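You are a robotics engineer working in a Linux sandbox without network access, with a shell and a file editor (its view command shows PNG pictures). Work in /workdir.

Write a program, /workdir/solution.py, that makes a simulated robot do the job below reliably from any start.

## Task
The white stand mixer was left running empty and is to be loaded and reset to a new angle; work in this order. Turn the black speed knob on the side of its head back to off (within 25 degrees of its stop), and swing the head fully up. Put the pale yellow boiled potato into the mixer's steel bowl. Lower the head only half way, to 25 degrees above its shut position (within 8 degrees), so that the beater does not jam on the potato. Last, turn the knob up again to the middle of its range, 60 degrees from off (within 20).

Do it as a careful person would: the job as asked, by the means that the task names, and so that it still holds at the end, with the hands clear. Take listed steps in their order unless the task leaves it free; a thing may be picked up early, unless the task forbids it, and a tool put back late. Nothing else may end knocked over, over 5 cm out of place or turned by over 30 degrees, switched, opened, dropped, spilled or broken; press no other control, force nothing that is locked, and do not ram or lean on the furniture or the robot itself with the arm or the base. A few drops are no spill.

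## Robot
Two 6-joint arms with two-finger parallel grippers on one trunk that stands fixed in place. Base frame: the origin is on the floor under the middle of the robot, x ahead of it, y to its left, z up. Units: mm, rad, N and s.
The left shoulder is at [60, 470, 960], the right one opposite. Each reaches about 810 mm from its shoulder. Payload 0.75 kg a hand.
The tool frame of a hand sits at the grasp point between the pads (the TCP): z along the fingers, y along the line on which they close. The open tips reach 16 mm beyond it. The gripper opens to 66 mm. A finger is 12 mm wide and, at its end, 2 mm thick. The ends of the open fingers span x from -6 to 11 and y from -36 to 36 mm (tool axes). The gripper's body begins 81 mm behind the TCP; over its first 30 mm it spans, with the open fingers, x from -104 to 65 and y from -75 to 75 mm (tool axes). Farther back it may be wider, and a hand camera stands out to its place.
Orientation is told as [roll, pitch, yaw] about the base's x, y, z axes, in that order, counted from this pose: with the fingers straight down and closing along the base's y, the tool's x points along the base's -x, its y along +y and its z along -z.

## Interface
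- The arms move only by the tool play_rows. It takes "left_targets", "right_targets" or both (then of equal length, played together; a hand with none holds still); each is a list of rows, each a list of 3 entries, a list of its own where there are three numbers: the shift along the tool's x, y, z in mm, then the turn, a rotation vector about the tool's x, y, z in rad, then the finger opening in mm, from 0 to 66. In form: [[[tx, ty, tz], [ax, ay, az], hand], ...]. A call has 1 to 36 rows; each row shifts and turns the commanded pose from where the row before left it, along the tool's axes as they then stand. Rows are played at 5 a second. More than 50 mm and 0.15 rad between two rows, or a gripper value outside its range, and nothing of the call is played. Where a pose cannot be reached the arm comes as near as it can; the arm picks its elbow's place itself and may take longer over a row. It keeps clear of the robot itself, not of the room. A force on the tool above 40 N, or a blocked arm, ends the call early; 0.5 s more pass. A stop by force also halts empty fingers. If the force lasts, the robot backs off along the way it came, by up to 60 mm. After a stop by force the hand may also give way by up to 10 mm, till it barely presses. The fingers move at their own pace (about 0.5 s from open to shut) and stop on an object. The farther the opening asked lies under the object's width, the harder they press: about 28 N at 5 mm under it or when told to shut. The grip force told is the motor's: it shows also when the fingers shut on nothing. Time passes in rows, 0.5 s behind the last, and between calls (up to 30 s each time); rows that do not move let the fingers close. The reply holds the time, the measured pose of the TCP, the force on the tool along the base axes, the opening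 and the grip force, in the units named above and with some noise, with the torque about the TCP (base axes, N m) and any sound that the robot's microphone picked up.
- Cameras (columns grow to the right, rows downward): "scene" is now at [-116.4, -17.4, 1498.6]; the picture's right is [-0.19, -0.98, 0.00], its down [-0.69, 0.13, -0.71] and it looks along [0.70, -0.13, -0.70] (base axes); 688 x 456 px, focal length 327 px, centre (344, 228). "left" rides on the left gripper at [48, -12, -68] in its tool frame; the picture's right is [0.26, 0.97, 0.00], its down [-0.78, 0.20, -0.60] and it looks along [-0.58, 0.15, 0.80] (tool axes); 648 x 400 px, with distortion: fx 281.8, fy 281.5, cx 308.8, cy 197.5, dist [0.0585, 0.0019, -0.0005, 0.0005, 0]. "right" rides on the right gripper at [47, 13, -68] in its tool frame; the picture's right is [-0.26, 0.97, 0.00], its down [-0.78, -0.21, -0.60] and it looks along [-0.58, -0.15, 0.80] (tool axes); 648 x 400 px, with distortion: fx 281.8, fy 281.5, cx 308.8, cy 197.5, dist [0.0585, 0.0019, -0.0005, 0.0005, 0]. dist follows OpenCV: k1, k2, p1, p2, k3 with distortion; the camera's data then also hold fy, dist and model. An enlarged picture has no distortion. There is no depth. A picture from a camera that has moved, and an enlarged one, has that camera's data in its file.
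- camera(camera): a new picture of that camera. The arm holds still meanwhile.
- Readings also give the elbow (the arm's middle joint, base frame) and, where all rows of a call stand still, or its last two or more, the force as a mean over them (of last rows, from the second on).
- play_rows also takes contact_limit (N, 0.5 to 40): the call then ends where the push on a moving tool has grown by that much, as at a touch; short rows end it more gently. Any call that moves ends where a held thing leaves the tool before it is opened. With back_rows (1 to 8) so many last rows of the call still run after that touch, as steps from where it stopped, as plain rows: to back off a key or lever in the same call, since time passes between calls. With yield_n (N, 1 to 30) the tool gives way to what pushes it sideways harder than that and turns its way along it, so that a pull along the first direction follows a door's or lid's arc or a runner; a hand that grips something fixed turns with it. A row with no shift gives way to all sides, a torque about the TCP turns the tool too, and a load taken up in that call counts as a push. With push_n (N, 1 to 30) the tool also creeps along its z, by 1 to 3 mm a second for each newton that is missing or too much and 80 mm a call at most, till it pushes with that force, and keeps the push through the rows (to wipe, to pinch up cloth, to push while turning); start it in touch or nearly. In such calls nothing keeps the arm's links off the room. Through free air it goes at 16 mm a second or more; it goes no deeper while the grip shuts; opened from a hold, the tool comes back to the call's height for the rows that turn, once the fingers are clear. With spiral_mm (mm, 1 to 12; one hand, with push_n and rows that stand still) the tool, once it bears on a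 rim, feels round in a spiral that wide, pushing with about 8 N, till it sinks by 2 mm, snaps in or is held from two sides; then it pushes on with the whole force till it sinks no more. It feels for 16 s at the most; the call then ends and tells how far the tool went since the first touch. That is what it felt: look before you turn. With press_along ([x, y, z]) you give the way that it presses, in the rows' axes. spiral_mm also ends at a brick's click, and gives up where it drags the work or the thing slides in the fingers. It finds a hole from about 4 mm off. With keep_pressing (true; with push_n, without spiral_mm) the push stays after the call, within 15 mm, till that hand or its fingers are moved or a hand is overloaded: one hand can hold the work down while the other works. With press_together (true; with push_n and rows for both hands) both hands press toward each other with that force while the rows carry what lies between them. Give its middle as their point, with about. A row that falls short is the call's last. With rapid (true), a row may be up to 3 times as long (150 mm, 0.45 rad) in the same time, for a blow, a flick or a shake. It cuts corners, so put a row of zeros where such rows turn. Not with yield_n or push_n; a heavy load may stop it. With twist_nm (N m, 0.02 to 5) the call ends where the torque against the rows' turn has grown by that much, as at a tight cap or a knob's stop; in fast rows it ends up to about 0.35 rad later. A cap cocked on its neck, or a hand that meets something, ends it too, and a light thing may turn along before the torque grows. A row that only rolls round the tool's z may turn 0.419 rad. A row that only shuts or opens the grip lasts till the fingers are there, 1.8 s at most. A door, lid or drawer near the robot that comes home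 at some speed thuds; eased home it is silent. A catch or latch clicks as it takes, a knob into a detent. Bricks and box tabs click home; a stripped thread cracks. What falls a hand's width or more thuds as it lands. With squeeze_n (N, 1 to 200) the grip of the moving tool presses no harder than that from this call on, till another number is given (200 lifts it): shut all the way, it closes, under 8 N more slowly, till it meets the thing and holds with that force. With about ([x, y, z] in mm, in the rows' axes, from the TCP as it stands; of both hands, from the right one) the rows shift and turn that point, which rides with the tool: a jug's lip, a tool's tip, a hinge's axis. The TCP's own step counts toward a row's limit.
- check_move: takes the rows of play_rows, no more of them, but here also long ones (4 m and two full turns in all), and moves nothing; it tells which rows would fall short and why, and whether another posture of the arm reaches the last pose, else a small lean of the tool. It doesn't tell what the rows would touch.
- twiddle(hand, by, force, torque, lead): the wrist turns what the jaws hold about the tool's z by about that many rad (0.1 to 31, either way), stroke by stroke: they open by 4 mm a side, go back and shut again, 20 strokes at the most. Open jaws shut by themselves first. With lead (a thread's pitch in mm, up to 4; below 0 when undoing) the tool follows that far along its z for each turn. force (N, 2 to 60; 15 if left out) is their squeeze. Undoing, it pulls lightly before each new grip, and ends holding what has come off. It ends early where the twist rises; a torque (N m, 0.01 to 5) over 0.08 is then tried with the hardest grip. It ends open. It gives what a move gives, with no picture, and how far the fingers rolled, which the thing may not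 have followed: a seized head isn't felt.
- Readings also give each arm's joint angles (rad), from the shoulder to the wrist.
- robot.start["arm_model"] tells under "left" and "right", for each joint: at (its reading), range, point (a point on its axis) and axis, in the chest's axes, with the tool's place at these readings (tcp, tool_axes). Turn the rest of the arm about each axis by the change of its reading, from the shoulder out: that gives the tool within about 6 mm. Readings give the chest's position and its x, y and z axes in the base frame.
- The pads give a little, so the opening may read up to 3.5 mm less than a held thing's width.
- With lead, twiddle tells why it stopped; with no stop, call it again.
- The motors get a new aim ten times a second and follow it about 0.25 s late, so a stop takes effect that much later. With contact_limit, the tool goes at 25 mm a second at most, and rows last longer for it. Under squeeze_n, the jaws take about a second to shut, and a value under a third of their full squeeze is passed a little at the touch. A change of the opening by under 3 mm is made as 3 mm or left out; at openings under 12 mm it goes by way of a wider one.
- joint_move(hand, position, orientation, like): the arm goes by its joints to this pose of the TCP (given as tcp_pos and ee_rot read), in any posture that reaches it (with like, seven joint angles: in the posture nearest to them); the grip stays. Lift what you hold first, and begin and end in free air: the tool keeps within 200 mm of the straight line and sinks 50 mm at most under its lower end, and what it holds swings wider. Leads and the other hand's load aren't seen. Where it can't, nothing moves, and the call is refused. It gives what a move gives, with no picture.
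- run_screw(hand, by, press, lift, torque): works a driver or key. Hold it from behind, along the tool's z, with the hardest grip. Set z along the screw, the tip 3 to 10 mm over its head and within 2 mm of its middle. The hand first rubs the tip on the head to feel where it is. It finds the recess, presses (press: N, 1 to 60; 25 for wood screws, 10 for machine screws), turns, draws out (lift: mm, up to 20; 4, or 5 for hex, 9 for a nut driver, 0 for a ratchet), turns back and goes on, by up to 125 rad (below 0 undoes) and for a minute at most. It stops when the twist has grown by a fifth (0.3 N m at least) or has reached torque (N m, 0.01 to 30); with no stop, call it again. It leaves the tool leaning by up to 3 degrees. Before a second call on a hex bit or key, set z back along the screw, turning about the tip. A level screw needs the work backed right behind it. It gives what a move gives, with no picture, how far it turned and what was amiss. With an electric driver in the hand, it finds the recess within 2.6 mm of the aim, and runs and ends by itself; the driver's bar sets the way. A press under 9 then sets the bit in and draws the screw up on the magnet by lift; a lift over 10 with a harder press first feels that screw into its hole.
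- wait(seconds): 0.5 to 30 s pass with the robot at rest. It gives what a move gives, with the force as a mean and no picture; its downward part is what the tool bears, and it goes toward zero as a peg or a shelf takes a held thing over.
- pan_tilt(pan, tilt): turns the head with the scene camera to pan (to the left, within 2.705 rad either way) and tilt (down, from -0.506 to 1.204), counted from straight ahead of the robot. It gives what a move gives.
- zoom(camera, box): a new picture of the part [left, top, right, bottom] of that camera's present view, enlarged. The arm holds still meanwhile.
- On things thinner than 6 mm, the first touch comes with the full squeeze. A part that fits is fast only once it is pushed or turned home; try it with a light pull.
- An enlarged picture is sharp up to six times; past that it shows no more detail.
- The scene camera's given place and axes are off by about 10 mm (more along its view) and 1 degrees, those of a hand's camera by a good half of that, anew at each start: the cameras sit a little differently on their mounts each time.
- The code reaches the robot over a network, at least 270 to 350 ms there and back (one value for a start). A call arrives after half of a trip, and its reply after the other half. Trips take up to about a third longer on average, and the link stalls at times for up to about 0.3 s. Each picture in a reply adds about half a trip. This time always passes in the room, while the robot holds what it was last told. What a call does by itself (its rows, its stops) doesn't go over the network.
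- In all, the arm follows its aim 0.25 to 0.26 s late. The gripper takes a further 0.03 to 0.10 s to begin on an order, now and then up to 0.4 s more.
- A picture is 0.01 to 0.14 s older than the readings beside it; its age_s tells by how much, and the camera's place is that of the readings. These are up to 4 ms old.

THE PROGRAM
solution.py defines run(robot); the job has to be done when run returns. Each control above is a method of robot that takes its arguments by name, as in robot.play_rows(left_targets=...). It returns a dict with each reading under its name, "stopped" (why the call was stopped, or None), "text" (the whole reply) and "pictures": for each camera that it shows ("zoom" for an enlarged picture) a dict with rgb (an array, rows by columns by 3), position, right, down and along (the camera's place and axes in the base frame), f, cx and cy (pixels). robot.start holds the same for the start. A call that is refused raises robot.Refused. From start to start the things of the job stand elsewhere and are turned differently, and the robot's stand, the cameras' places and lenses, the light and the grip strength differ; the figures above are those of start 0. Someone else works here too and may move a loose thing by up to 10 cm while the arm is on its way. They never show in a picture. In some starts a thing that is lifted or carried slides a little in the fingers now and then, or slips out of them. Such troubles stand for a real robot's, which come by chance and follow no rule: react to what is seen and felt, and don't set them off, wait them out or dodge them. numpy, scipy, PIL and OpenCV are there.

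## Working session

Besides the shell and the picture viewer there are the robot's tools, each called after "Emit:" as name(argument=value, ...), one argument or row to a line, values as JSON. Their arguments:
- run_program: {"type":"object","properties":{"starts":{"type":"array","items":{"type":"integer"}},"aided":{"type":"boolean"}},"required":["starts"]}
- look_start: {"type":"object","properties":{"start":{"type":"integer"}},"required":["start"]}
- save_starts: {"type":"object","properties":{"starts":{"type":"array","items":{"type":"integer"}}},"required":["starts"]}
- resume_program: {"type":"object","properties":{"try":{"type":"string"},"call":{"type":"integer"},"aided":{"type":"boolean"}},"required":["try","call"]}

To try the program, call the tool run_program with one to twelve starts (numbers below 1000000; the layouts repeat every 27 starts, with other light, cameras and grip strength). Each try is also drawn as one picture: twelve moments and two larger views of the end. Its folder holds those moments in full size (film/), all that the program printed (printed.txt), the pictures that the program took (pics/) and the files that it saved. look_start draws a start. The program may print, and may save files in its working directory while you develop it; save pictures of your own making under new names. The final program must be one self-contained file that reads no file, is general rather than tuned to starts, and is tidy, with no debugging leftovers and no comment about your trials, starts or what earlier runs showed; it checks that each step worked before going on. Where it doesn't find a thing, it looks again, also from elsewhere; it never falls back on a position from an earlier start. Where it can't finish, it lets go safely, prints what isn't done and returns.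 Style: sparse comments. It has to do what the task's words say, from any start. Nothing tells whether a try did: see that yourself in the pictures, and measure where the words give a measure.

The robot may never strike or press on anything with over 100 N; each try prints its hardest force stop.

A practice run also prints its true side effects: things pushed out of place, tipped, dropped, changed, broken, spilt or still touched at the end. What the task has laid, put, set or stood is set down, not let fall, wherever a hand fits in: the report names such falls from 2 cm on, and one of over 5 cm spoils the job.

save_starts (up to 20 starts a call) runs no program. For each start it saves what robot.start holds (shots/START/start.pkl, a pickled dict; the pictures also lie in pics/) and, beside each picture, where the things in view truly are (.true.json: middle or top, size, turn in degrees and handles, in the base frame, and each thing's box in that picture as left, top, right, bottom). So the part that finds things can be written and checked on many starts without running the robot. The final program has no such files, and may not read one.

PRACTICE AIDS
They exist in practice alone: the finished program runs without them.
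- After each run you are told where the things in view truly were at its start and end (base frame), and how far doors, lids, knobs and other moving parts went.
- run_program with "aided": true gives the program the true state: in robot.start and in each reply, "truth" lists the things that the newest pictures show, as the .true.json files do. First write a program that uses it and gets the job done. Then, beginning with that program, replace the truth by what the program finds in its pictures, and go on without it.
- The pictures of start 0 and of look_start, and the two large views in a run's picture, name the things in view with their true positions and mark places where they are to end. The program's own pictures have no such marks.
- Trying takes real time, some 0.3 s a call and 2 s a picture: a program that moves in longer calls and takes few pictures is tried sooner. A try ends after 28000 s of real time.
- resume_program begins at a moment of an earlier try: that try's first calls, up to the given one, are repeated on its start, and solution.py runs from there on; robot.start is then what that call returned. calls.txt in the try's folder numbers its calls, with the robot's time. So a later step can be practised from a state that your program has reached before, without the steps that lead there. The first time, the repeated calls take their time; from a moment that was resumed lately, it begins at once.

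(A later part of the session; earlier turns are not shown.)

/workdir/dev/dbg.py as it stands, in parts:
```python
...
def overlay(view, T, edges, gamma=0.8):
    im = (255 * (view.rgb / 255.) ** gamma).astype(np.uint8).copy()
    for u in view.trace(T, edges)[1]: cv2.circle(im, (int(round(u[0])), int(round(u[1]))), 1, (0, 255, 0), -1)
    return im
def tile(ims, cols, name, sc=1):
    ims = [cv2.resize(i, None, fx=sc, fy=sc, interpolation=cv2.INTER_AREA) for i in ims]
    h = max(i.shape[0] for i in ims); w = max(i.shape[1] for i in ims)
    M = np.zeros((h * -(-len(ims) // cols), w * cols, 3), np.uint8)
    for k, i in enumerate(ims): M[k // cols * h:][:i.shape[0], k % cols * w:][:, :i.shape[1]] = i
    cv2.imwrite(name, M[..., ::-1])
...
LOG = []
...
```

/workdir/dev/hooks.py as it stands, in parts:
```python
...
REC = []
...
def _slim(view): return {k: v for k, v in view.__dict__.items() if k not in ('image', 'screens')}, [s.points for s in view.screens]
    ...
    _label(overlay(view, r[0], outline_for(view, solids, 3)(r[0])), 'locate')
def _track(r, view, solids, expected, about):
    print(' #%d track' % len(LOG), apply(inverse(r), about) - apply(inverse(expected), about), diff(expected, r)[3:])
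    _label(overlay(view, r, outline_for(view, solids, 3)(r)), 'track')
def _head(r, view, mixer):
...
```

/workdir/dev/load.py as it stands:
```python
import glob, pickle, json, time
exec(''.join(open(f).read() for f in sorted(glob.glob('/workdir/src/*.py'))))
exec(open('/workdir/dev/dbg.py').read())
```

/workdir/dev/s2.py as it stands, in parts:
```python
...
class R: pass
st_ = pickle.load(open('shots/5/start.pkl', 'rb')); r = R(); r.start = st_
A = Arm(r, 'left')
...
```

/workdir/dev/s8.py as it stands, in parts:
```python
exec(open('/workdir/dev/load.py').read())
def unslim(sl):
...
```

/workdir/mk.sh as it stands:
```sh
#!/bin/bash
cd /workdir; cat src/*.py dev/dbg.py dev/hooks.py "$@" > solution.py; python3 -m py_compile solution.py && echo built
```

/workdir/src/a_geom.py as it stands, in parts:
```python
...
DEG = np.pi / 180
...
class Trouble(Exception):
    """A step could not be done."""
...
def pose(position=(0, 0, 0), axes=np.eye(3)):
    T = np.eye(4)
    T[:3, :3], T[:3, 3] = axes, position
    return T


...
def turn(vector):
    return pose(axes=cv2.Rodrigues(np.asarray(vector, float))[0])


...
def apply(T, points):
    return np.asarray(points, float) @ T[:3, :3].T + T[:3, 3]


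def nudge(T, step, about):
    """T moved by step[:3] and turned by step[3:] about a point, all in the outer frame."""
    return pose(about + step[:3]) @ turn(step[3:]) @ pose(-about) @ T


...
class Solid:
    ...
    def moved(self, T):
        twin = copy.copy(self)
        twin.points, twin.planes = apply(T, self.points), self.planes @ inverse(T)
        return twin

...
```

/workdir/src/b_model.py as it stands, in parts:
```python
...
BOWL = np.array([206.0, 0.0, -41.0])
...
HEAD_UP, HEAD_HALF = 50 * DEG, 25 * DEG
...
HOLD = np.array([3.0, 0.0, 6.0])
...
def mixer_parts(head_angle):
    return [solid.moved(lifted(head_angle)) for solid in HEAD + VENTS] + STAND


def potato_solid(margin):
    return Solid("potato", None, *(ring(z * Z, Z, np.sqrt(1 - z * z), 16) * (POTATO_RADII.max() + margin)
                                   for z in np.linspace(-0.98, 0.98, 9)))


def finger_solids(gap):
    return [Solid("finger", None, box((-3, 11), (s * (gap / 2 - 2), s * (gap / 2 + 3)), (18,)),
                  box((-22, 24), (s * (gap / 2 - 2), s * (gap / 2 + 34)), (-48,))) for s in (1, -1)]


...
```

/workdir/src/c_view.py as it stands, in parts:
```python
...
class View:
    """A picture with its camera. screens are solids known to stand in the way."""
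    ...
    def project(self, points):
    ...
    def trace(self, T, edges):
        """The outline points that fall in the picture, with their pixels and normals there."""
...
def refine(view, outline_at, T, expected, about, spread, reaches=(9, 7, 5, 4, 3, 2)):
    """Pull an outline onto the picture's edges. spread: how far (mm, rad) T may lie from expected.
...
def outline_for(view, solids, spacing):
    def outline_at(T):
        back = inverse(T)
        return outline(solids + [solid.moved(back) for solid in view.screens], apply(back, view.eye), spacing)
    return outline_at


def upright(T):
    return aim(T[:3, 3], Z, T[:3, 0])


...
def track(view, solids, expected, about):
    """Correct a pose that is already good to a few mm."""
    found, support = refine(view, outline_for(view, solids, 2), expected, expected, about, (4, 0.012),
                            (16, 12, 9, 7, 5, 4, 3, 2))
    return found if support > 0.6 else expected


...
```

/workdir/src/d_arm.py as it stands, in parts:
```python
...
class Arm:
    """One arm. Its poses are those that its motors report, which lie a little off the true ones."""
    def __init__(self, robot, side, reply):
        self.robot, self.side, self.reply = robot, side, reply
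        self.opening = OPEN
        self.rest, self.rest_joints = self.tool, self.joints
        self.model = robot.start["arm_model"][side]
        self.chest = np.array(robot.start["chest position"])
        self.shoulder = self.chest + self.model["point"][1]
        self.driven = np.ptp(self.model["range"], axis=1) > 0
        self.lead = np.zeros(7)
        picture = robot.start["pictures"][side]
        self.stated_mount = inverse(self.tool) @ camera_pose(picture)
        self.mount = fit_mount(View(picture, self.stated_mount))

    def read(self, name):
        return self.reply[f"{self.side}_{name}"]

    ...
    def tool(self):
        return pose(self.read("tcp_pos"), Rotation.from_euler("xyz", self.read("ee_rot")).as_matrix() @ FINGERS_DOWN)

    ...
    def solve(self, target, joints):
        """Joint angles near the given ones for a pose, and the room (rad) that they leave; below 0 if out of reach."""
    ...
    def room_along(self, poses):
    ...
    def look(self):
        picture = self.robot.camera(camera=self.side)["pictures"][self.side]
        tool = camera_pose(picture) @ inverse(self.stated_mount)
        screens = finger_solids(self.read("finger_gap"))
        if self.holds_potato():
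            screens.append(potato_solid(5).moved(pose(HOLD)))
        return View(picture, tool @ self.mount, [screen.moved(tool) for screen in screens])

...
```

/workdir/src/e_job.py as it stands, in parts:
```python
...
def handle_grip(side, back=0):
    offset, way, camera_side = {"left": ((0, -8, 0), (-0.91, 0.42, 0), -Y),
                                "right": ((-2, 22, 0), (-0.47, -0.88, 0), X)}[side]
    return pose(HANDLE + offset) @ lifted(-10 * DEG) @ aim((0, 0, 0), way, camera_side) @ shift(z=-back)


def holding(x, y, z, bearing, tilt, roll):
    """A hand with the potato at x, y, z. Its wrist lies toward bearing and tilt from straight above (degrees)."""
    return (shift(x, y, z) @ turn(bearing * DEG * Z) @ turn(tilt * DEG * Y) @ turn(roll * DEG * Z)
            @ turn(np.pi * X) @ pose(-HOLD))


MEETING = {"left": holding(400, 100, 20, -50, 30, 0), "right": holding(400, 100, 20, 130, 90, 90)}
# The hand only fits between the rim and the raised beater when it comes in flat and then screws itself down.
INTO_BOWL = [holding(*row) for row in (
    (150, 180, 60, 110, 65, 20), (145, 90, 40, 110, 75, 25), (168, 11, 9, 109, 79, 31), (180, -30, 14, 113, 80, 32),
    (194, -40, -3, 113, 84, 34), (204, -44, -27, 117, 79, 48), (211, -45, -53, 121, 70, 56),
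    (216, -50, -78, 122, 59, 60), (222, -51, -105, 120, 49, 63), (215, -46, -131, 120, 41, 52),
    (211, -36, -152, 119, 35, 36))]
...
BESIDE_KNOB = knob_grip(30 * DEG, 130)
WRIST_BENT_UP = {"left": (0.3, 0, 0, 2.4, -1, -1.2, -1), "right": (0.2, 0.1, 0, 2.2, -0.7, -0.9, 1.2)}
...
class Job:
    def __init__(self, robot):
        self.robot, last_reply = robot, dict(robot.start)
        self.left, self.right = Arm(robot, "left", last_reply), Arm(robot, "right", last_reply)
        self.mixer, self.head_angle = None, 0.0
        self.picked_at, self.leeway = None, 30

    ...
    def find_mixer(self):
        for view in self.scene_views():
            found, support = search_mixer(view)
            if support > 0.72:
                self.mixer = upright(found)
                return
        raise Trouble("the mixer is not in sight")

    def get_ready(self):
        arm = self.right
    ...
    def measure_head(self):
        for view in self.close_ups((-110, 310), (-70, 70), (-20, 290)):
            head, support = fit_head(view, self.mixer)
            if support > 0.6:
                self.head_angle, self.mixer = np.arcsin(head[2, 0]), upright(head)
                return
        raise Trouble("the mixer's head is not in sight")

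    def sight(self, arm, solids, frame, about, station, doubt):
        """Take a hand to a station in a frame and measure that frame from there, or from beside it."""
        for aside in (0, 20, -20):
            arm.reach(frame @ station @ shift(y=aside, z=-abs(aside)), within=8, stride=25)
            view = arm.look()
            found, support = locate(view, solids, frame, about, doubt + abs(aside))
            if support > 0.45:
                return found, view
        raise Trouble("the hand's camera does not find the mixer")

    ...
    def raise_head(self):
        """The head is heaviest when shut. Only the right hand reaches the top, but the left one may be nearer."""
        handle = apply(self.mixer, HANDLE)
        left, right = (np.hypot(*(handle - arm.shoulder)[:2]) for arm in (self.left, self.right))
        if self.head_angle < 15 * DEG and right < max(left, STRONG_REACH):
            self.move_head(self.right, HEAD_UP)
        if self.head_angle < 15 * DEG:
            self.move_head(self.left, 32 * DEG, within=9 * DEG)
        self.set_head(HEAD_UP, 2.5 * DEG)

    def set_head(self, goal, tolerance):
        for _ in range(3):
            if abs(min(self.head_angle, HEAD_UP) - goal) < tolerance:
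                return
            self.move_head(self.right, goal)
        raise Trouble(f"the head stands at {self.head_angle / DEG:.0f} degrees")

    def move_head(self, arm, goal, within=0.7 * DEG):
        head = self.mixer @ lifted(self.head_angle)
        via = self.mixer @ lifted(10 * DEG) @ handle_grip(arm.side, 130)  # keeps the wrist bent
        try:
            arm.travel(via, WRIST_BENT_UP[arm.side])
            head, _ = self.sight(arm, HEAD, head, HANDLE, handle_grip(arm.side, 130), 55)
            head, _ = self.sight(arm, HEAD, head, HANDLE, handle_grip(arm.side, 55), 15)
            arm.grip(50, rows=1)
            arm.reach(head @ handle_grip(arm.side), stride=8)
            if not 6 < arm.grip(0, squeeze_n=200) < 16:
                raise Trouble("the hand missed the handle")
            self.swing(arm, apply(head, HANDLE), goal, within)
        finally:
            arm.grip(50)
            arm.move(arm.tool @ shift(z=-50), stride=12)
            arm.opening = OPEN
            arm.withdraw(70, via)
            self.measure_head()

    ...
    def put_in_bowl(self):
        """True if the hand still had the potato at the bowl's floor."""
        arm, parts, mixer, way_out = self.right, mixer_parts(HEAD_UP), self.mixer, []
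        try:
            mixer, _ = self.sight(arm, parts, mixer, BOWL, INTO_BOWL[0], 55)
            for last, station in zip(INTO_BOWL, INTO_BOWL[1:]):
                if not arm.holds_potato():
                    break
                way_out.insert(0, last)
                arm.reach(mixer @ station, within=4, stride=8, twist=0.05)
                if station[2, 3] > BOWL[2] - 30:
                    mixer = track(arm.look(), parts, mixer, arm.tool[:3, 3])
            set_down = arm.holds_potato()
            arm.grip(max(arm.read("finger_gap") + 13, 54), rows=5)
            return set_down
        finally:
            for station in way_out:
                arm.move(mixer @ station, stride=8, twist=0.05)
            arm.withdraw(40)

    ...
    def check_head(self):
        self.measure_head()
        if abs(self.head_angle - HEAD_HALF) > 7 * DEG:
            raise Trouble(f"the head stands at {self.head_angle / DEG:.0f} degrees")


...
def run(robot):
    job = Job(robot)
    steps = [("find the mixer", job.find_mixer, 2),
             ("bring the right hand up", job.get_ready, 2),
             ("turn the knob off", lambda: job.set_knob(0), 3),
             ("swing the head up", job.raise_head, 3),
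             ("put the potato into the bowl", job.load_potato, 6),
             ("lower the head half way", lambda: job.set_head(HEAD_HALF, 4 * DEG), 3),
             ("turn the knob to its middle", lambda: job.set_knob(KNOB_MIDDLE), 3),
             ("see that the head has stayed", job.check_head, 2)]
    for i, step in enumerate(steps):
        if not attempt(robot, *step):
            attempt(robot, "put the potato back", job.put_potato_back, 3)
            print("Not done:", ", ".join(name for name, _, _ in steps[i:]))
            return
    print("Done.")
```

View /workdir/tmp/a.png

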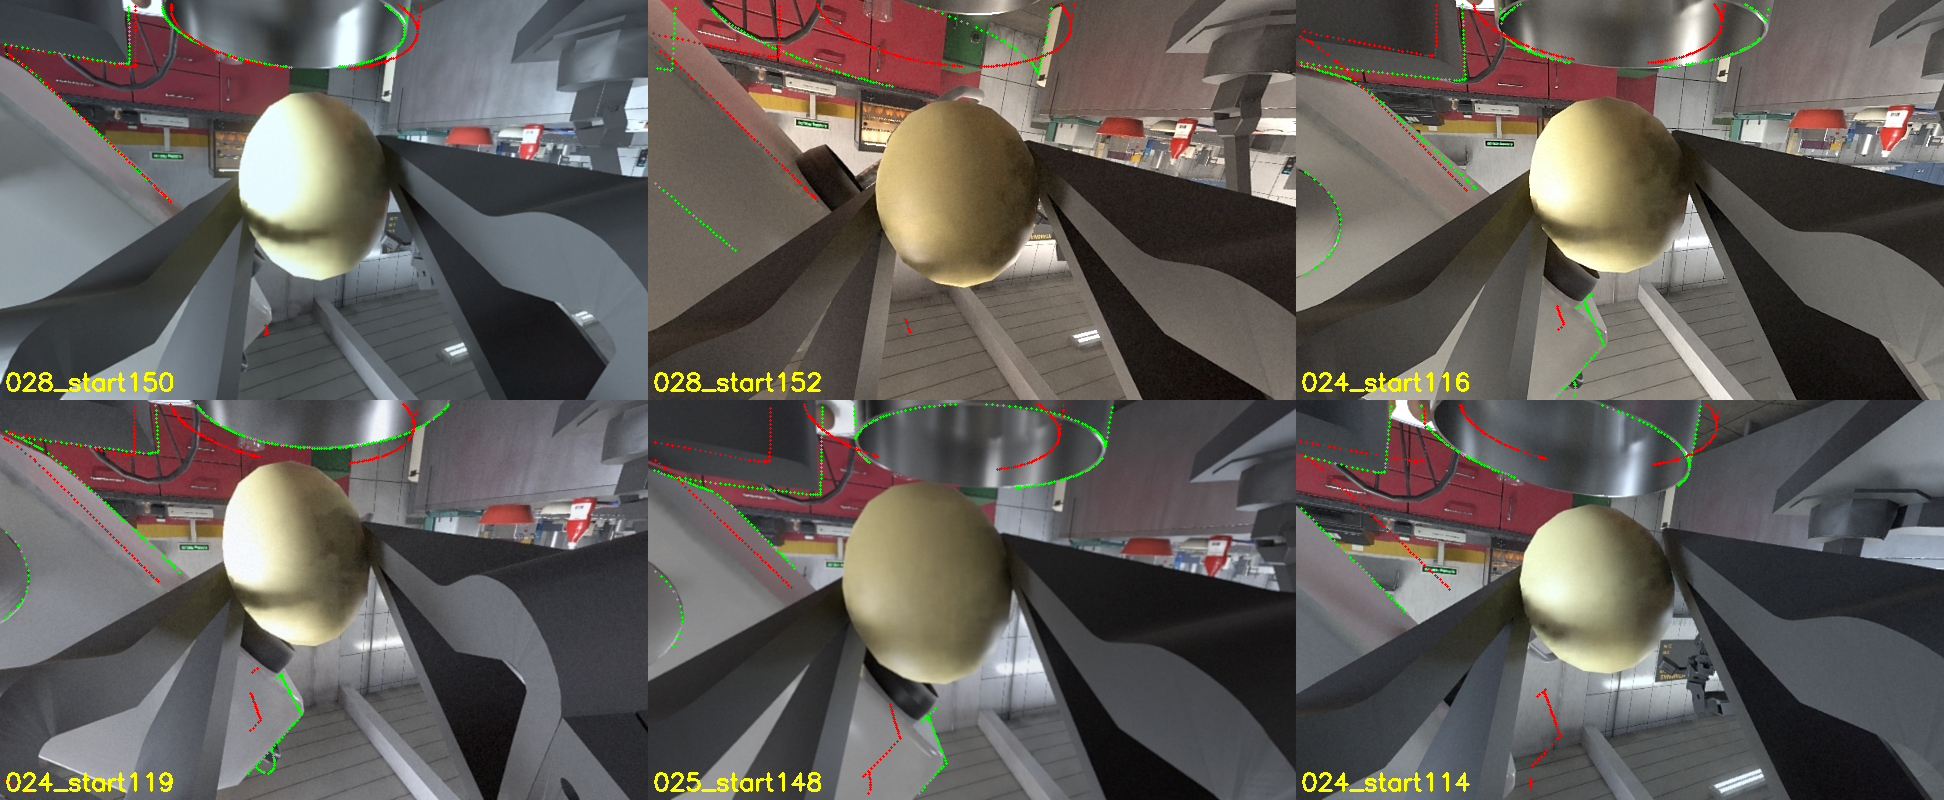

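```bash
cd /workdir && cat > dev/s9.py <<'EOF'
exec(open('/workdir/dev/load.py').read())
class R: pass
st_ = pickle.load(open('shots/5/start.pkl', 'rb')); r = R(); r.start = st_
A = Arm(r, 'right', dict(st_)); pic = st_['pictures']['right']; P = mixer_parts(HEAD_UP)
screens = finger_solids(45) + [potato_solid(5).moved(pose(HOLD))]
rng = np.random.default_rng(0); ims = []
for c in [(150, 180, 60, 110, 65, 20), (150, 230, 60, 110, 50, 20), (150, 260, 40, 105, 55, 10), (130, 260, 20, 105, 55, 20), (140, 250, 50, 110, 45, 20), (130, 280, 20, 105, 60, 20)]:
    T = holding(*c); counts = []
    for k in range(25):
        E = nudge(T, np.r_[rng.normal(size=3) * 22, rng.normal(size=3) * 3 * DEG], T[:3, 3]) if k else T
        v = View(pic, E @ A.mount, [s.moved(E) for s in screens])
        e, px, _ = v.trace(np.eye(4), outline_for(v, P, 3)(np.eye(4)))
        counts.append((len(e), int(((e[:, 0] > 100) & (e[:, 2] < -40)).sum())))
        if k == 0:
            im = overlay(v, np.eye(4), e); cv2.putText(im, str(c), (5, 390), 0, 0.7, (255, 255, 0), 2); ims.append(im)
    rooms = []
    for px, py in ((626, -216), (626, -145), (661, -180), (590, -180), (590, -110)):
        M = pose((px, py, 992)) @ turn(135 * DEG * Z)
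        q, _ = A.solve(M @ BESIDE_KNOB, np.array(WRIST_BENT_UP['right'], float)); A.reply['right_joint angles'] = q
        rooms.append(A.room_along([M @ BESIDE_KNOB, M @ T, M @ INTO_BOWL[0]]))
    print(c, counts[0], np.min(counts, 0), np.array(rooms))
tile(ims, 3, 'tmp/a.png', 0.7)
EOF
python3 dev/s9.py
```

```text
(150, 180, 60, 110, 65, 20) (184, 72) [57  0] [0.62 0.58 0.72 0.51 0.42]
(150, 230, 60, 110, 50, 20) (243, 91) [200  54] [0.62 0.58 0.72 0.51 0.42]
(150, 260, 40, 105, 55, 10) (368, 50) [279  18] [0.62 0.54 0.69 0.51 0.36]
(130, 260, 20, 105, 55, 20) (349, 56) [246  50] [0.62 0.57 0.71 0.51 0.4 ]
(140, 250, 50, 110, 45, 20) (303, 93) [152   0] [0.62 0.58 0.66 0.51 0.42]
(130, 280, 20, 105, 60, 20) (350, 46) [264  46] [0.6  0.58 0.71 0.49 0.4 ]
```

View /workdir/tmp/a.png

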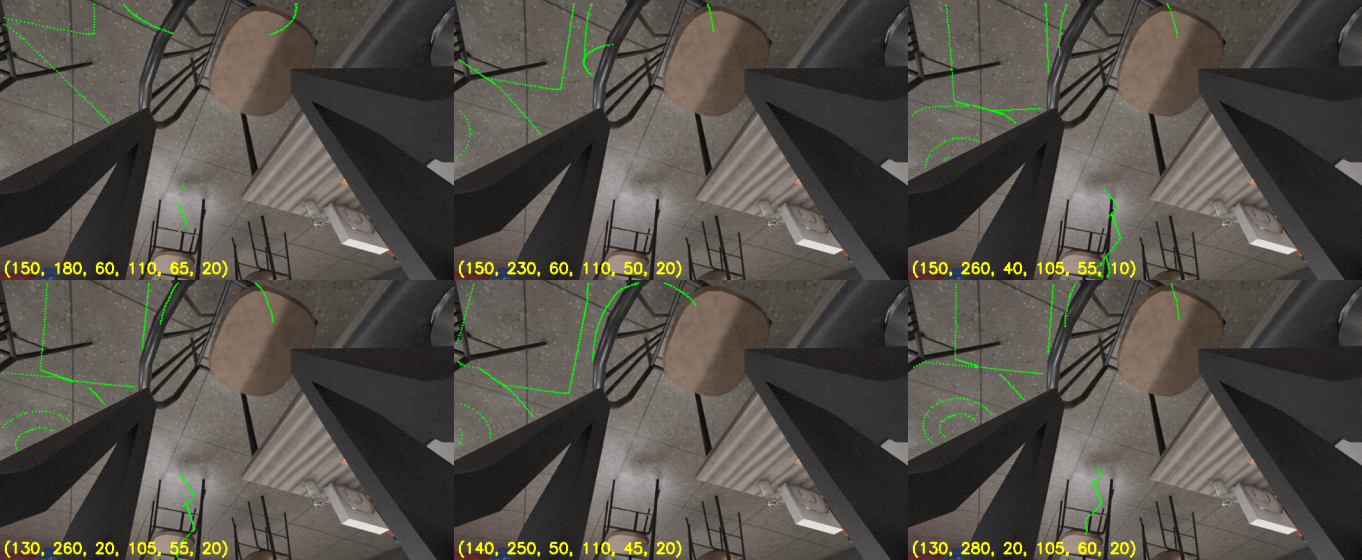

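```bash
cd /workdir && cat > dev/s10.py <<'EOF'
exec(open('/workdir/dev/load.py').read())
import itertools, sys
class R: pass
st_ = pickle.load(open('shots/5/start.pkl', 'rb')); r = R(); r.start = st_
A = Arm(r, 'right', dict(st_)); pic = st_['pictures']['right']; P = mixer_parts(HEAD_UP)
screens = finger_solids(45) + [potato_solid(5).moved(pose(HOLD))]
v = View(pic); rng = np.random.default_rng(0); noise = [np.r_[rng.normal(size=3) * 22, rng.normal(size=3) * 3 * DEG] for _ in range(8)]
def score(c):
    T = holding(*c); out = []
    for n in noise:
        E = nudge(T, n, T[:3, 3]); v.camera = E @ A.mount; v.eye = v.camera[:3, 3]; v.screens = [s.moved(E) for s in screens]
        e, px, nr = v.trace(np.eye(4), outline_for(v, P, 8)(np.eye(4)))
        if len(e) < 10: return 99, 0
        J = np.column_stack([((v.project(apply(nudge(np.eye(4), 1e-4 * d, BOWL), e[:, :3])) - px) * nr).sum(1) / 1e-4 for d in np.eye(6)])
        C = np.linalg.inv(J.T @ J * 0.05 + np.diag([1e-4] * 3 + [100] * 3))
        out.append((np.sqrt(np.trace(C[:3, :3])), len(e)))
    return np.max(out, 0)[0], np.min(out, 0)[1]
C = list(itertools.product((150, 210, 270), (220, 280), (20, 70), (90, 110, 125), (40, 55, 70), (0, 20)))
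res = sorted((score(c) + (c,) for c in C[int(sys.argv[1])::2]), key=lambda x: x[0])
print(score((150, 180, 60, 110, 65, 20)), score((130, 260, 20, 105, 55, 20)))
for x in res[:8]: print(np.array(x[:2]), x[2])
EOF
(python3 dev/s10.py 0 > tmp/h.txt &  python3 dev/s10.py 1 > tmp/l.txt; wait); cat tmp/h.txt tmp/l.txt
```

```text
(np.float64(5.9055549310330075), np.float64(42.0)) (np.float64(2.7906203588221987), np.float64(101.0))
[ 2.31 74.  ] (150, 220, 70, 90, 40, 0)
[  2.56 116.  ] (210, 220, 70, 90, 55, 0)
[ 2.58 97.  ] (210, 220, 20, 90, 55, 0)
[  2.59 116.  ] (150, 220, 70, 110, 55, 0)
[ 2.59 81.  ] (150, 220, 20, 90, 55, 0)
[  2.69 101.  ] (150, 280, 20, 90, 55, 0)
[ 2.76 87.  ] (150, 220, 20, 110, 55, 0)
[  2.8 115. ] (150, 280, 70, 110, 55, 0)
(np.float64(5.9055549310330075), np.float64(42.0)) (np.float64(2.7906203588221987), np.float64(101.0))
[  1.91 107.  ] (150, 220, 70, 90, 55, 20)
[ 2.4 78. ] (150, 220, 20, 90, 55, 20)
[  2.52 131.  ] (150, 220, 20, 90, 70, 20)
[ 2.9 89. ] (150, 220, 70, 90, 40, 20)
[ 2.91 81.  ] (150, 280, 20, 90, 55, 20)
[  3.09 114.  ] (150, 280, 70, 90, 55, 20)
[  3.12 116.  ] (150, 280, 20, 90, 70, 20)
[  3.19 130.  ] (210, 280, 70, 90, 55, 20)
```

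```bash
cd /workdir && python3 - <<'EOF'
def edit(p, *pairs):
    s = open(p).read()
    for a, b in pairs:
        assert s.count(a) == 1, (p, a, s.count(a))
        s = s.replace(a, b)
    open(p, 'w').write(s)
edit('src/c_view.py',
 ('''    """Correct a pose that is already good to a few mm."""
    found, support = refine(view, outline_for(view, solids, 2), expected, expected, about, (4, 0.012),
                            (16, 12, 9, 7, 5, 4, 3, 2))
    return found if support > 0.6 else expected
''', '''    """Correct a pose that is already good to a few mm; with the support."""
    return refine(view, outline_for(view, solids, 2), expected, expected, about, (4, 0.012), (16, 12, 9, 7, 5, 4, 3, 2))
'''))
edit('src/e_job.py',
 ('''# The hand only fits''', '''BEFORE_BOWL = holding(150, 230, 60, 92, 55, 20)
# The hand only fits'''),
 ('''        self.mixer, self.head_angle = None, 0.0
''', '''        self.mixer, self.head_angle, self.camera_lean = None, 0.0, 0.0
'''),
 ('''                self.mixer = upright(found)
                return
''', '''                self.mixer = upright(found)
                self.measure_head()
                self.head_angle, self.camera_lean = 0.0, self.head_angle  # the shut head is level
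                return
'''),
 ('''np.arcsin(head[2, 0]), upright(head)''', '''np.arcsin(head[2, 0]) - self.camera_lean, upright(head)'''),
 ('''    def sight(self, arm, solids, frame, about, station, doubt):''', '''    def sight(self, arm, solids, frame, about, station, doubt, least=0.5):'''),
 ('if support > 0.45:', 'if support > least:'),
 ('handle_grip(arm.side, 55), 15)', 'handle_grip(arm.side, 55), 15, least=0.45)'),
 ('''        self.set_head(HEAD_UP, 2.5 * DEG)

    def set_head(self, goal, tolerance):
        for _ in range(3):
            if abs(min(self.head_angle, HEAD_UP) - goal) < tolerance:
                return
            self.move_head(self.right, goal)
        raise Trouble(f"the head stands at {self.head_angle / DEG:.0f} degrees")
''', '''        self.set_head(HEAD_UP, 1 * DEG, 2.5 * DEG)

    def set_head(self, goal, wanted, allowed):
        for _ in range(2):
            if self.head_off(goal) > wanted:
                self.move_head(self.right, goal)
        if self.head_off(goal) > allowed:
            raise Trouble(f"the head stands at {self.head_angle / DEG:.0f} degrees")

    def head_off(self, goal):
        return abs(min(self.head_angle, HEAD_UP) - goal)
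'''),
 ('''            mixer, _ = self.sight(arm, parts, mixer, BOWL, INTO_BOWL[0], 55)
''', '''            mixer, _ = self.sight(arm, parts, mixer, BOWL, BEFORE_BOWL, 70, least=0.6)
            mixer, _ = self.sight(arm, parts, mixer, BOWL, INTO_BOWL[0], 20, least=0.6)
'''),
 ('''                    mixer = track(arm.look(), parts, mixer, arm.tool[:3, 3])
''', '''                    found, support = track(arm.look(), parts, mixer, arm.tool[:3, 3])
                    mixer = found if support > 0.6 else mixer
'''),
 ('''job.set_head(HEAD_HALF, 4 * DEG)''', '''job.set_head(HEAD_HALF, 4 * DEG, 6 * DEG)'''),
 ('''        if abs(self.head_angle - HEAD_HALF) > 7 * DEG:''', '''        if self.head_off(HEAD_HALF) > 7.5 * DEG:'''))
edit('dev/hooks.py',
 ('''def _track(r, view, solids, expected, about):
    print(' #%d track' % len(LOG),''', '''def _track(r, view, solids, expected, about):
    r, sup = r; REC.append(('track', _slim(view), expected, about, r, sup))
    print(' #%d track %.2f' % (len(LOG), sup),'''))
EOF
./mk.sh
```

```text
built
```

Emit:
run_program(
  starts=[150,152,155,156,162,165],
)

```text
start 150: the program ran to its end; ended at 395 s after 199 calls; force stops 2, the hardest at 40 N; side effects: none; picture: runs/029_start150/film.png
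truly, at the start (base frame, mm): stand mixer speed dial middle [539.0, -161.0, 1048.0], turned to 60.0 degrees (shut 0.0, open 120.0); stand mixer head middle [538.0, -57.0, 1046.0], turned to -0.0 degrees (shut 0.0, open 50.0); boiled potato middle [633.0, 279.0, 781.0], turned 42.0 degrees; mixer bowl middle [468.0, -13.0, 876.0], turned -135.0 degrees
truly, at the end (base frame, mm): stand mixer speed dial middle [560.0, -182.0, 1064.0], turned to 60.3 degrees (shut 0.0, open 120.0); stand mixer head middle [563.0, -82.0, 1094.0], turned to 25.5 degrees (shut 0.0, open 50.0); boiled potato middle [502.0, -18.0, 829.0], turned -67.0 degrees; mixer bowl middle [468.0, -16.0, 876.0], turned -138.0 degrees; stand mixer beater middle [464.0, 17.0, 989.0], turned to 16054.0 degrees (shut 0.0, open 180.0); stand mixer middle [530.0, -50.0, 872.0], turned -135.0 degrees
truly, parts that move: stand mixer speed dial turns from 0 (shut) to 120 (open) degrees: 60 at the start, -0 to 60.9 on the way, 60.3 at the end; stand mixer head turns from 0 (shut) to 50 (open) degrees: -0 at the start, -0 to 49.8 on the way, 25.5 at the end; stand mixer beater turns from 0 (shut) to 180 (open) degrees: 6873 at the start, 6873 to 16054 on the way, 16054 at the end
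  !! right t 108.0 stopped in row 3 (right hand): the force on the tool passed its limit at 40 N (the readings
  !! right t 239.7 stopped in row 12 (right hand): the force on the tool passed its limit at 40 N (the reading
Trying to put the potato into the bowl: the right hand stopped 22 mm short
Done.

start 152: the program ran to its end; ended at 290 s after 147 calls; force stops 0; side effects: none; picture: runs/029_start152/film.png
truly, at the start (base frame, mm): stand mixer speed dial middle [539.0, -232.0, 1048.0], turned to 60.0 degrees (shut 0.0, open 120.0); stand mixer head middle [538.0, -128.0, 1046.0], turned to -0.0 degrees (shut 0.0, open 50.0); boiled potato middle [554.0, 130.0, 781.0], turned -135.0 degrees; mixer bowl middle [468.0, -84.0, 876.0], turned -135.0 degrees
truly, at the end (base frame, mm): stand mixer speed dial middle [558.0, -251.0, 1064.0], turned to 60.2 degrees (shut 0.0, open 120.0); stand mixer head middle [562.0, -151.0, 1092.0], turned to 24.4 degrees (shut 0.0, open 50.0); boiled potato middle [488.0, -77.0, 829.0], turned -132.0 degrees; mixer bowl middle [468.0, -84.0, 876.0], turned -135.0 degrees; stand mixer beater middle [464.0, -54.0, 985.0], turned to 15787.7 degrees (shut 0.0, open 180.0); stand mixer middle [530.0, -120.0, 872.0], turned -135.0 degrees
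truly, parts that move: stand mixer speed dial turns from 0 (shut) to 120 (open) degrees: 60 at the start, -0 to 61.1 on the way, 60.2 at the end; stand mixer head turns from 0 (shut) to 50 (open) degrees: -0 at the start, -0 to 50 on the way, 24.4 at the end; stand mixer beater turns from 0 (shut) to 180 (open) degrees: 6783 at the start, 6783 to 15787.7 on the way, 15787.7 at the end
Done.

start 155: the program ran to its end; ended at 311 s after 158 calls; force stops 0; side effects: none; picture: runs/029_start155/film.png
truly, at the start (base frame, mm): stand mixer speed dial middle [539.0, -232.0, 1048.0], turned to 60.0 degrees (shut 0.0, open 120.0); stand mixer head middle [538.0, -128.0, 1046.0], turned to -0.0 degrees (shut 0.0, open 50.0); boiled potato middle [665.0, 216.0, 781.0], turned 12.0 degrees; mixer bowl middle [468.0, -84.0, 876.0], turned -135.0 degrees
truly, at the end (base frame, mm): stand mixer speed dial middle [559.0, -251.0, 1064.0], turned to 60.3 degrees (shut 0.0, open 120.0); stand mixer head middle [562.0, -151.0, 1092.0], turned to 24.5 degrees (shut 0.0, open 50.0); boiled potato middle [504.0, -79.0, 828.0], turned -137.0 degrees; mixer bowl middle [468.0, -84.0, 876.0], turned -135.0 degrees; stand mixer beater middle [464.0, -54.0, 985.0], turned to 15809.3 degrees (shut 0.0, open 180.0); stand mixer middle [530.0, -120.0, 872.0], turned -135.0 degrees
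truly, parts that move: stand mixer speed dial turns from 0 (shut) to 120 (open) degrees: 60 at the start, -0 to 61.2 on the way, 60.3 at the end; stand mixer head turns from 0 (shut) to 50 (open) degrees: -0 at the start, -0 to 50 on the way, 24.5 at the end; stand mixer beater turns from 0 (shut) to 180 (open) degrees: 6124.2 at the start, 6124.2 to 15809.3 on the way, 15809.3 at the end
Trying to put the potato into the bowl: the potato is not where it was
Done.

start 156: the program ran to its end; ended at 327 s after 164 calls; force stops 1, the hardest at 40 N; side effects: none; picture: runs/029_start156/film.png
truly, at the start (base frame, mm): stand mixer speed dial middle [504.0, -196.0, 1048.0], turned to 60.0 degrees (shut 0.0, open 120.0); stand mixer head middle [503.0, -92.0, 1046.0], turned to -0.0 degrees (shut 0.0, open 50.0); boiled potato middle [593.0, 243.0, 781.0], turned 75.0 degrees; mixer bowl middle [433.0, -48.0, 876.0], turned -135.0 degrees
truly, at the end (base frame, mm): stand mixer speed dial middle [523.0, -216.0, 1064.0], turned to 60.0 degrees (shut 0.0, open 120.0); stand mixer head middle [527.0, -116.0, 1093.0], turned to 24.7 degrees (shut 0.0, open 50.0); boiled potato middle [467.0, -37.0, 829.0], turned 25.0 degrees; mixer bowl middle [433.0, -48.0, 876.0], turned -135.0 degrees; stand mixer beater middle [429.0, -19.0, 986.0], turned to 16100.9 degrees (shut 0.0, open 180.0); stand mixer middle [495.0, -85.0, 872.0], turned -135.0 degrees
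truly, parts that move: stand mixer speed dial turns from 0 (shut) to 120 (open) degrees: 60 at the start, -0 to 61.8 on the way, 60 at the end; stand mixer head turns from 0 (shut) to 50 (open) degrees: -0 at the start, -0 to 50 on the way, 24.7 at the end; stand mixer beater turns from 0 (shut) to 180 (open) degrees: 6610.2 at the start, 6610.2 to 16100.9 on the way, 16100.9 at the end
  !! right t 109.1 stopped in row 3 (right hand): the force on the tool passed its limit at 40 N (the readings
  !! right t 185.5 None [] F [ 2.6 -3.3 -5.8] q [0.85, -0.4, 0.0, 2.43, -0.99, -0.09, 0.34] time: 185.5|left_t
Trying to put the potato into the bowl: the right hand stopped 65 mm short
Done.

start 162: the program ran to its end; ended at 329 s after 168 calls; force stops 0; side effects: none; picture: runs/029_start162/film.png
truly, at the start (base frame, mm): stand mixer speed dial middle [574.0, -196.0, 1048.0], turned to 60.0 degrees (shut 0.0, open 120.0); stand mixer head middle [574.0, -92.0, 1046.0], turned to -0.0 degrees (shut 0.0, open 50.0); boiled potato middle [687.0, 229.0, 781.0], turned -178.0 degrees; mixer bowl middle [503.0, -48.0, 876.0], turned -135.0 degrees
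truly, at the end (base frame, mm): stand mixer speed dial middle [593.0, -215.0, 1063.0], turned to 60.1 degrees (shut 0.0, open 120.0); stand mixer head middle [596.0, -115.0, 1091.0], turned to 23.7 degrees (shut 0.0, open 50.0); boiled potato middle [537.0, -21.0, 831.0], turned 28.0 degrees; mixer bowl middle [503.0, -48.0, 876.0], turned -135.0 degrees; stand mixer beater middle [500.0, -19.0, 982.0], turned to 16507.7 degrees (shut 0.0, open 180.0); stand mixer middle [566.0, -85.0, 872.0], turned -135.0 degrees
truly, parts that move: stand mixer speed dial turns from 0 (shut) to 120 (open) degrees: 60 at the start, -0 to 61.2 on the way, 60.1 at the end; stand mixer head turns from 0 (shut) to 50 (open) degrees: -0 at the start, -0 to 50 on the way, 23.7 at the end; stand mixer beater turns from 0 (shut) to 180 (open) degrees: 6343.8 at the start, 6343.8 to 16507.7 on the way, 16507.7 at the end
Done.

start 165: the program ran to its end; ended at 298 s after 143 calls; force stops 1, the hardest at 40 N; side effects: none; picture: runs/029_start165/film.png
truly, at the start (base frame, mm): stand mixer speed dial middle [504.0, -126.0, 1048.0], turned to 60.0 degrees (shut 0.0, open 120.0); stand mixer head middle [503.0, -22.0, 1046.0], turned to -0.0 degrees (shut 0.0, open 50.0); boiled potato middle [611.0, 301.0, 781.0], turned 102.0 degrees; mixer bowl middle [433.0, 22.0, 876.0], turned -135.0 degrees
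truly, at the end (base frame, mm): stand mixer speed dial middle [547.0, -169.0, 1066.0], turned to 0.0 degrees (shut 0.0, open 120.0); stand mixer head middle [563.0, -82.0, 1122.0], turned to 50.0 degrees (shut 0.0, open 50.0); boiled potato middle [605.0, 300.0, 781.0], turned 101.0 degrees; mixer bowl middle [433.0, 22.0, 876.0], turned -135.0 degrees; stand mixer beater middle [443.0, 38.0, 1084.0], turned to 11492.3 degrees (shut 0.0, open 180.0); stand mixer middle [495.0, -14.0, 872.0], turned -135.0 degrees
truly, parts that move: stand mixer speed dial turns from 0 (shut) to 120 (open) degrees: 60 at the start, 0 to 60.2 on the way, 0 at the end; stand mixer head turns from 0 (shut) to 50 (open) degrees: -0 at the start, -0 to 50 on the way, 50 at the end; stand mixer beater turns from 0 (shut) to 180 (open) degrees: 6801 at the start, 6801 to 11492.3 on the way, 11492.3 at the end
  !! right t 111.7 stopped in row 4 (right hand): the force on the tool passed its limit at 40 N (the readings
  !! right t 195.2 None [] F [ 2.6  3.8 -7.3] q [0.95, -0.32, 0.0, 2.25, 2.76, -0.3, -3.06] time: 195.2|left_t
  !! right t 197.8 None [] F [ 3.1  5.2 -2.1] q [0.94, -0.32, 0.0, 2.25, 2.77, -0.28, -3.06] time: 197.8|left_
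  !! right t 201.0 None [] F [ 5.5 11.7  3.5] q [0.95, -0.5, 0.0, 2.3, 2.8, -0.33, -3.06] time: 201.0|left_tcp
Trying to put the potato into the bowl: the right hand stopped 54 mm short
  !! right t 206.6 None [] F [-0.5  0.9  4.3] q [0.94, -0.32, 0.0, 2.23, 2.76, -0.29, -3.06] time: 206.6|left_
  !! right t 209.7 None [] F [ 7.2 11.1  4.3] q [0.95, -0.46, 0.0, 2.3, 2.81, -0.34, -3.06] time: 209.7|left_t
Trying to put the potato into the bowl: the right hand stopped 50 mm short
  !! right t 212.5 None [] F [-6.3 -8.4 -1.5] q [0.95, -0.34, 0.0, 2.24, 2.76, -0.28, -3.05] time: 212.5|left_
  !! right t 215.1 None [] F [-4.2 -5.7  1.2] q [0.95, -0.34, 0.0, 2.23, 2.77, -0.28, -3.06] time: 215.1|left_
  !! right t 218.2 None [] F [ 6.3 10.7  5.2] q [0.95, -0.48, 0.0, 2.3, 2.79, -0.32, -3.04] time: 218.2|left_t
Trying to put the potato into the bowl: the right hand stopped 50 mm short
  !! right t 221.1 None [] F [-0.7  2.6  7.7] q [0.94, -0.34, 0.0, 2.23, 2.77, -0.29, -3.06] time: 221.1|left_
  !! right t 223.6 None [] F [-0.8  1.8  6.9] q [0.94, -0.34, 0.0, 2.23, 2.77, -0.27, -3.07] time: 223.6|left_
  !! right t 226.6 None [] F [ 5.7 12.4  3.8] q [0.95, -0.47, 0.0, 2.3, 2.79, -0.32, -3.05] time: 226.6|left_t
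Trying to put the potato into the bowl: the right hand stopped 49 mm short
  !! right t 229.4 None [] F [-6.2 -9.  -4.1] q [0.95, -0.35, 0.0, 2.23, 2.77, -0.3, -3.05] time: 229.4|left_t
  !! right t 232.0 None [] F [-4.8 -6.1  0.9] q [0.94, -0.34, 0.0, 2.22, 2.78, -0.29, -3.07] time: 232.0|left_
  !! right t 234.9 None [] F [ 5.9 11.4  4.1] q [0.95, -0.48, 0.0, 2.28, 2.81, -0.32, -3.06] time: 234.9|left_
Trying to put the potato into the bowl: the right hand stopped 50 mm short
  !! right t 240.7 None [] F [ 0.  -3.5  0.9] q [0.94, -0.32, 0.0, 2.23, 2.76, -0.28, -3.06] time: 240.7|left_
  !! right t 243.7 None [] F [ 6.8 10.6  5.1] q [0.96, -0.46, 0.0, 2.3, 2.79, -0.33, -3.05] time: 243.7|left_t
Trying to put the potato into the bowl: the right hand stopped 48 mm short
Not done: put the potato into the bowl, lower the head half way, turn the knob to its middle, see that the hea
```

```bash
cd /workdir && sed -n '/hand_over/,/put_in_bowl/p' runs/029_start150/full.txt | cut -c1-250; grep -h "head sup" runs/029_*/full.txt | cut -d' ' -f2,5,7 | tr '\n' ';'; echo; for s in 152 155 156 162; do sed -n '/hand_over/,/put_in_bowl/p' runs/029_start$s/full.txt | grep "#" | cut -c1-100; done; grep -m1 '!! right t 185' runs/029_start156/full.txt | cut -c1-100;  grep -c . runs/029_start165/calls.txt
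```

```text
== hand_over t 221.4 peak F 16  gaps 65.9 42.9
 #22 locate sup 0.61 [  1.2 -16.4  13.9] [-2.6  0.4 -2.5]
 #23 locate sup 0.80 [-10.1   3.7 -15.7] [5.6 0.4 2.6]
 #24 track 0.66 [-6.8 -3.2  2.5] [-0.3  0.3  0.2]
  !! right t 239.7 stopped in row 12 (right hand): the force on the tool passed its limit at 40 N (the readings are from after the stop); the commanded pose is now the measured one [] F [-7.9 -6.3 -1.4] q [0.56, 0.44, 0.0, 1.64, -1.23, -0.57, 0.47] t
Trying to put the potato into the bowl: the right hand stopped 22 mm short
 #25 locate sup 0.65 [ -0.4 -16.7  14.6] [-2.7  0.3 -2.4]
 #26 locate sup 0.87 [ -8.5   8.1 -16.2] [4.7 0.3 2.8]
 #27 track 0.76 [-10.2  -3.7   2.3] [-0.1  0.9 -0.2]
 #28 track 0.86 [ 0.  -3.7  1.4] [ 0.3 -0.9 -0.1]
 #29 track 0.95 [-0.2  0.4 -2.8] [-0.1 -0.1 -0. ]
 #30 track 0.90 [-0.  -0.   2.4] [ 0.1 -0.2  0. ]
 #31 track 0.00 [0. 0. 0.] [0. 0. 0.]
 #32 track 0.00 [0. 0. 0.] [0. 0. 0.]
== put_in_bowl t 320.5 peak F 36 True gaps 65.9 55.9
#0 0.87 -0.2;#6 0.76 24.0;#9 0.83 48.1;#12 0.84 48.9;#36 0.79 25.9;#40 0.79 25.3;#0 0.83 -0.6;#6 0.76 49.4;#25 0.77 24.6;#29 0.79 23.9;#0 0.85 -0.2;#6 0.83 49.9;#28 0.80 24.9;#32 0.81 24.4;#0 0.84 -0.5;#6 0.79 22.7;#9 0.83 49.7;#28 0.81 25.0;#32 0.84 24.3;#0 0.87 -0.9;#6 0.77 23.5;#9 0.84 49.2;#28 0.81 23.9;#32 0.81 23.2;#0 0.86 0.5;#6 0.79 23.2;#9 0.83 50.8;
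 #14 locate sup 0.70 [-22.6  -6.4 -37.9] [ 1.4 -1.3 -2.7]
 #15 locate sup 0.88 [11.4  6.8 -9. ] [ 2.  -0.3  1.2]
 #16 track 0.85 [-5.3  1.8 -5.5] [ 0.6 -0.3  0.6]
 #17 track 0.94 [-1.   0.7 -4.5] [-0.3 -0.4  0. ]
 #18 track 0.99 [ 1.4  1.1 -1.5] [-0.2  0.6  0. ]
 #19 track 0.87 [-0.4 -0.1 -1.8] [ 0.4  0.5 -0. ]
 #20 track 0.00 [0. 0. 0.] [0. 0. 0.]
 #21 track 0.00 [0. 0. 0.] [0. 0. 0.]
 #17 locate sup 0.72 [-4.3 -3.  13. ] [-1.2 -0.2 -1.9]
 #18 locate sup 0.87 [-0.2  2.1 -5.7] [1.1 0.3 0.8]
 #19 track 0.86 [-2.7 -1.2  2.3] [ 0.4 -0.1  0. ]
 #20 track 0.78 [-1.7 -2.6  0.4] [ 0.4 -0.2 -0.1]
 #21 track 0.96 [ 0.4  0.2 -1.3] [0.1 0.2 0. ]
 #22 track 0.97 [0.  0.  0.9] [ 0.1 -0.1  0. ]
 #23 track 0.00 [0. 0. 0.] [0. 0. 0.]
 #24 track 0.00 [0. 0. 0.] [0. 0. 0.]
 #17 locate sup 0.68 [-4.2 15.8 -1.4] [-0.2 -0.5 -0.6]
 #18 locate sup 0.93 [ 0.4 -1.3 -4. ] [0.3 0.3 0.1]
 #19 track 0.73 [-1.2 -0.5 -1. ] [-0.  -0.1  0. ]
 #20 track 0.95 [-0.5 -0.8 -1. ] [ 0.6 -0.3  0. ]
 #21 track 0.88 [0.7 0.6 0.6] [-0.2  0.2  0. ]
 #22 track 1.00 [ 0.2  0.2 -0.4] [-0.1  0.3  0. ]
 #23 track 0.00 [0. 0. 0.] [0. 0. 0.]
 #24 track 0.00 [0. 0. 0.] [0. 0. 0.]
 #17 locate sup 0.65 [-1.1 10.9  0.7] [ 0.  -3.7 -3.1]
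 #18 locate sup 0.87 [ 1.4 -1.   4.2] [0.1 0.2 1. ]
 #19 track 0.90 [ 0.7 -1.4 -1.6] [-0.4 -0.2 -0. ]
 #20 track 0.88 [ 2.2 -2.6  0.8] [ 0.3  0.2 -0.2]
 #21 track 0.75 [ 0.1 -0.4  1.5] [0.1 0.1 0. ]
 #22 track 0.97 [0.1 0.  0.3] [0.  0.4 0. ]
 #23 track 0.00 [0. 0. 0.] [0. 0. 0.]
 #24 track 0.00 [0. 0. 0.] [0. 0. 0.]
  !! right t 185.5 None [] F [ 2.6 -3.3 -5.8] q [0.85, -0.4, 0.0, 2.43, -0.99, -0.09, 0.34] time: 18
143
```

```bash
cd /workdir && python3 - <<'EOF'
import cv2,numpy as np
ims=[cv2.imread(f'runs/029_start150/l{n:02d}.jpg') for n in (22,23,24,27,28,29)]
cv2.imwrite('tmp/a.png',np.vstack([np.hstack(ims[:3]),np.hstack(ims[3:])]))
EOF
sed -n 1,60p dev/opt3.py | cut -c1-220
```

```text
exec(open('/workdir/dev/col2.py').read())
import sys
rng=np.random.default_rng(0); side=int(sys.argv[1]); sh=shoulder(PIVS[int(sys.argv[2])],side)
if side<0: HP=hand('right'); HPTS=np.vstack(list(HP.values()))
def best(depth,roll,az0):
    mu=np.r_[206-30*np.cos(az0),-30*np.sin(az0),az0,0.8,roll]; sg=np.r_[20,20,.25,.2,.2]
    for it in range(18):
        x=mu+sg*rng.normal(size=(70,5)); R=rot(x[:,2],x[:,3],x[:,4]); c=np.c_[x[:,:2],np.full(70,depth)]; p=c-R@POT
        m,d,b=clearance(R,p,sh,0); db,out=bowl_d(c); db=np.where(out,-db,db)
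        ins=np.hypot(c[:,0]-206,c[:,1])
        f=m-np.maximum(d-598,0)-np.maximum(26-db,0)-np.maximum(18-b/DEG,0)-np.maximum(ins-70,0); k=np.argsort(-f)[:10]
        mu=x[k].mean(0); sg=0.5*sg+0.6*x[k].std(0)
    return f[k[0]],x[k[0]],pose(p[k[0]],R[k[0]])
for depth in (-146,-130,-110,-90,-70,-50):
    r=sorted([best(depth,roll*DEG,a*DEG) for roll in (-100,-60,0,60,100,180) for a in ((-60,-25,25) if side>0 else (60,95,130))],key=lambda t:-t[0]); seen=[]
    for f,x,T in r:
        if f<4 or any(np.abs(x[2:]-y[2:]).max()<0.5 for y in seen): continue
        seen.append(x)
        if len(seen)<5: print(depth,'%.1f'%f,x[:2].round(),(x[2:]/DEG).round(),report(T,sh),flush=True)
```

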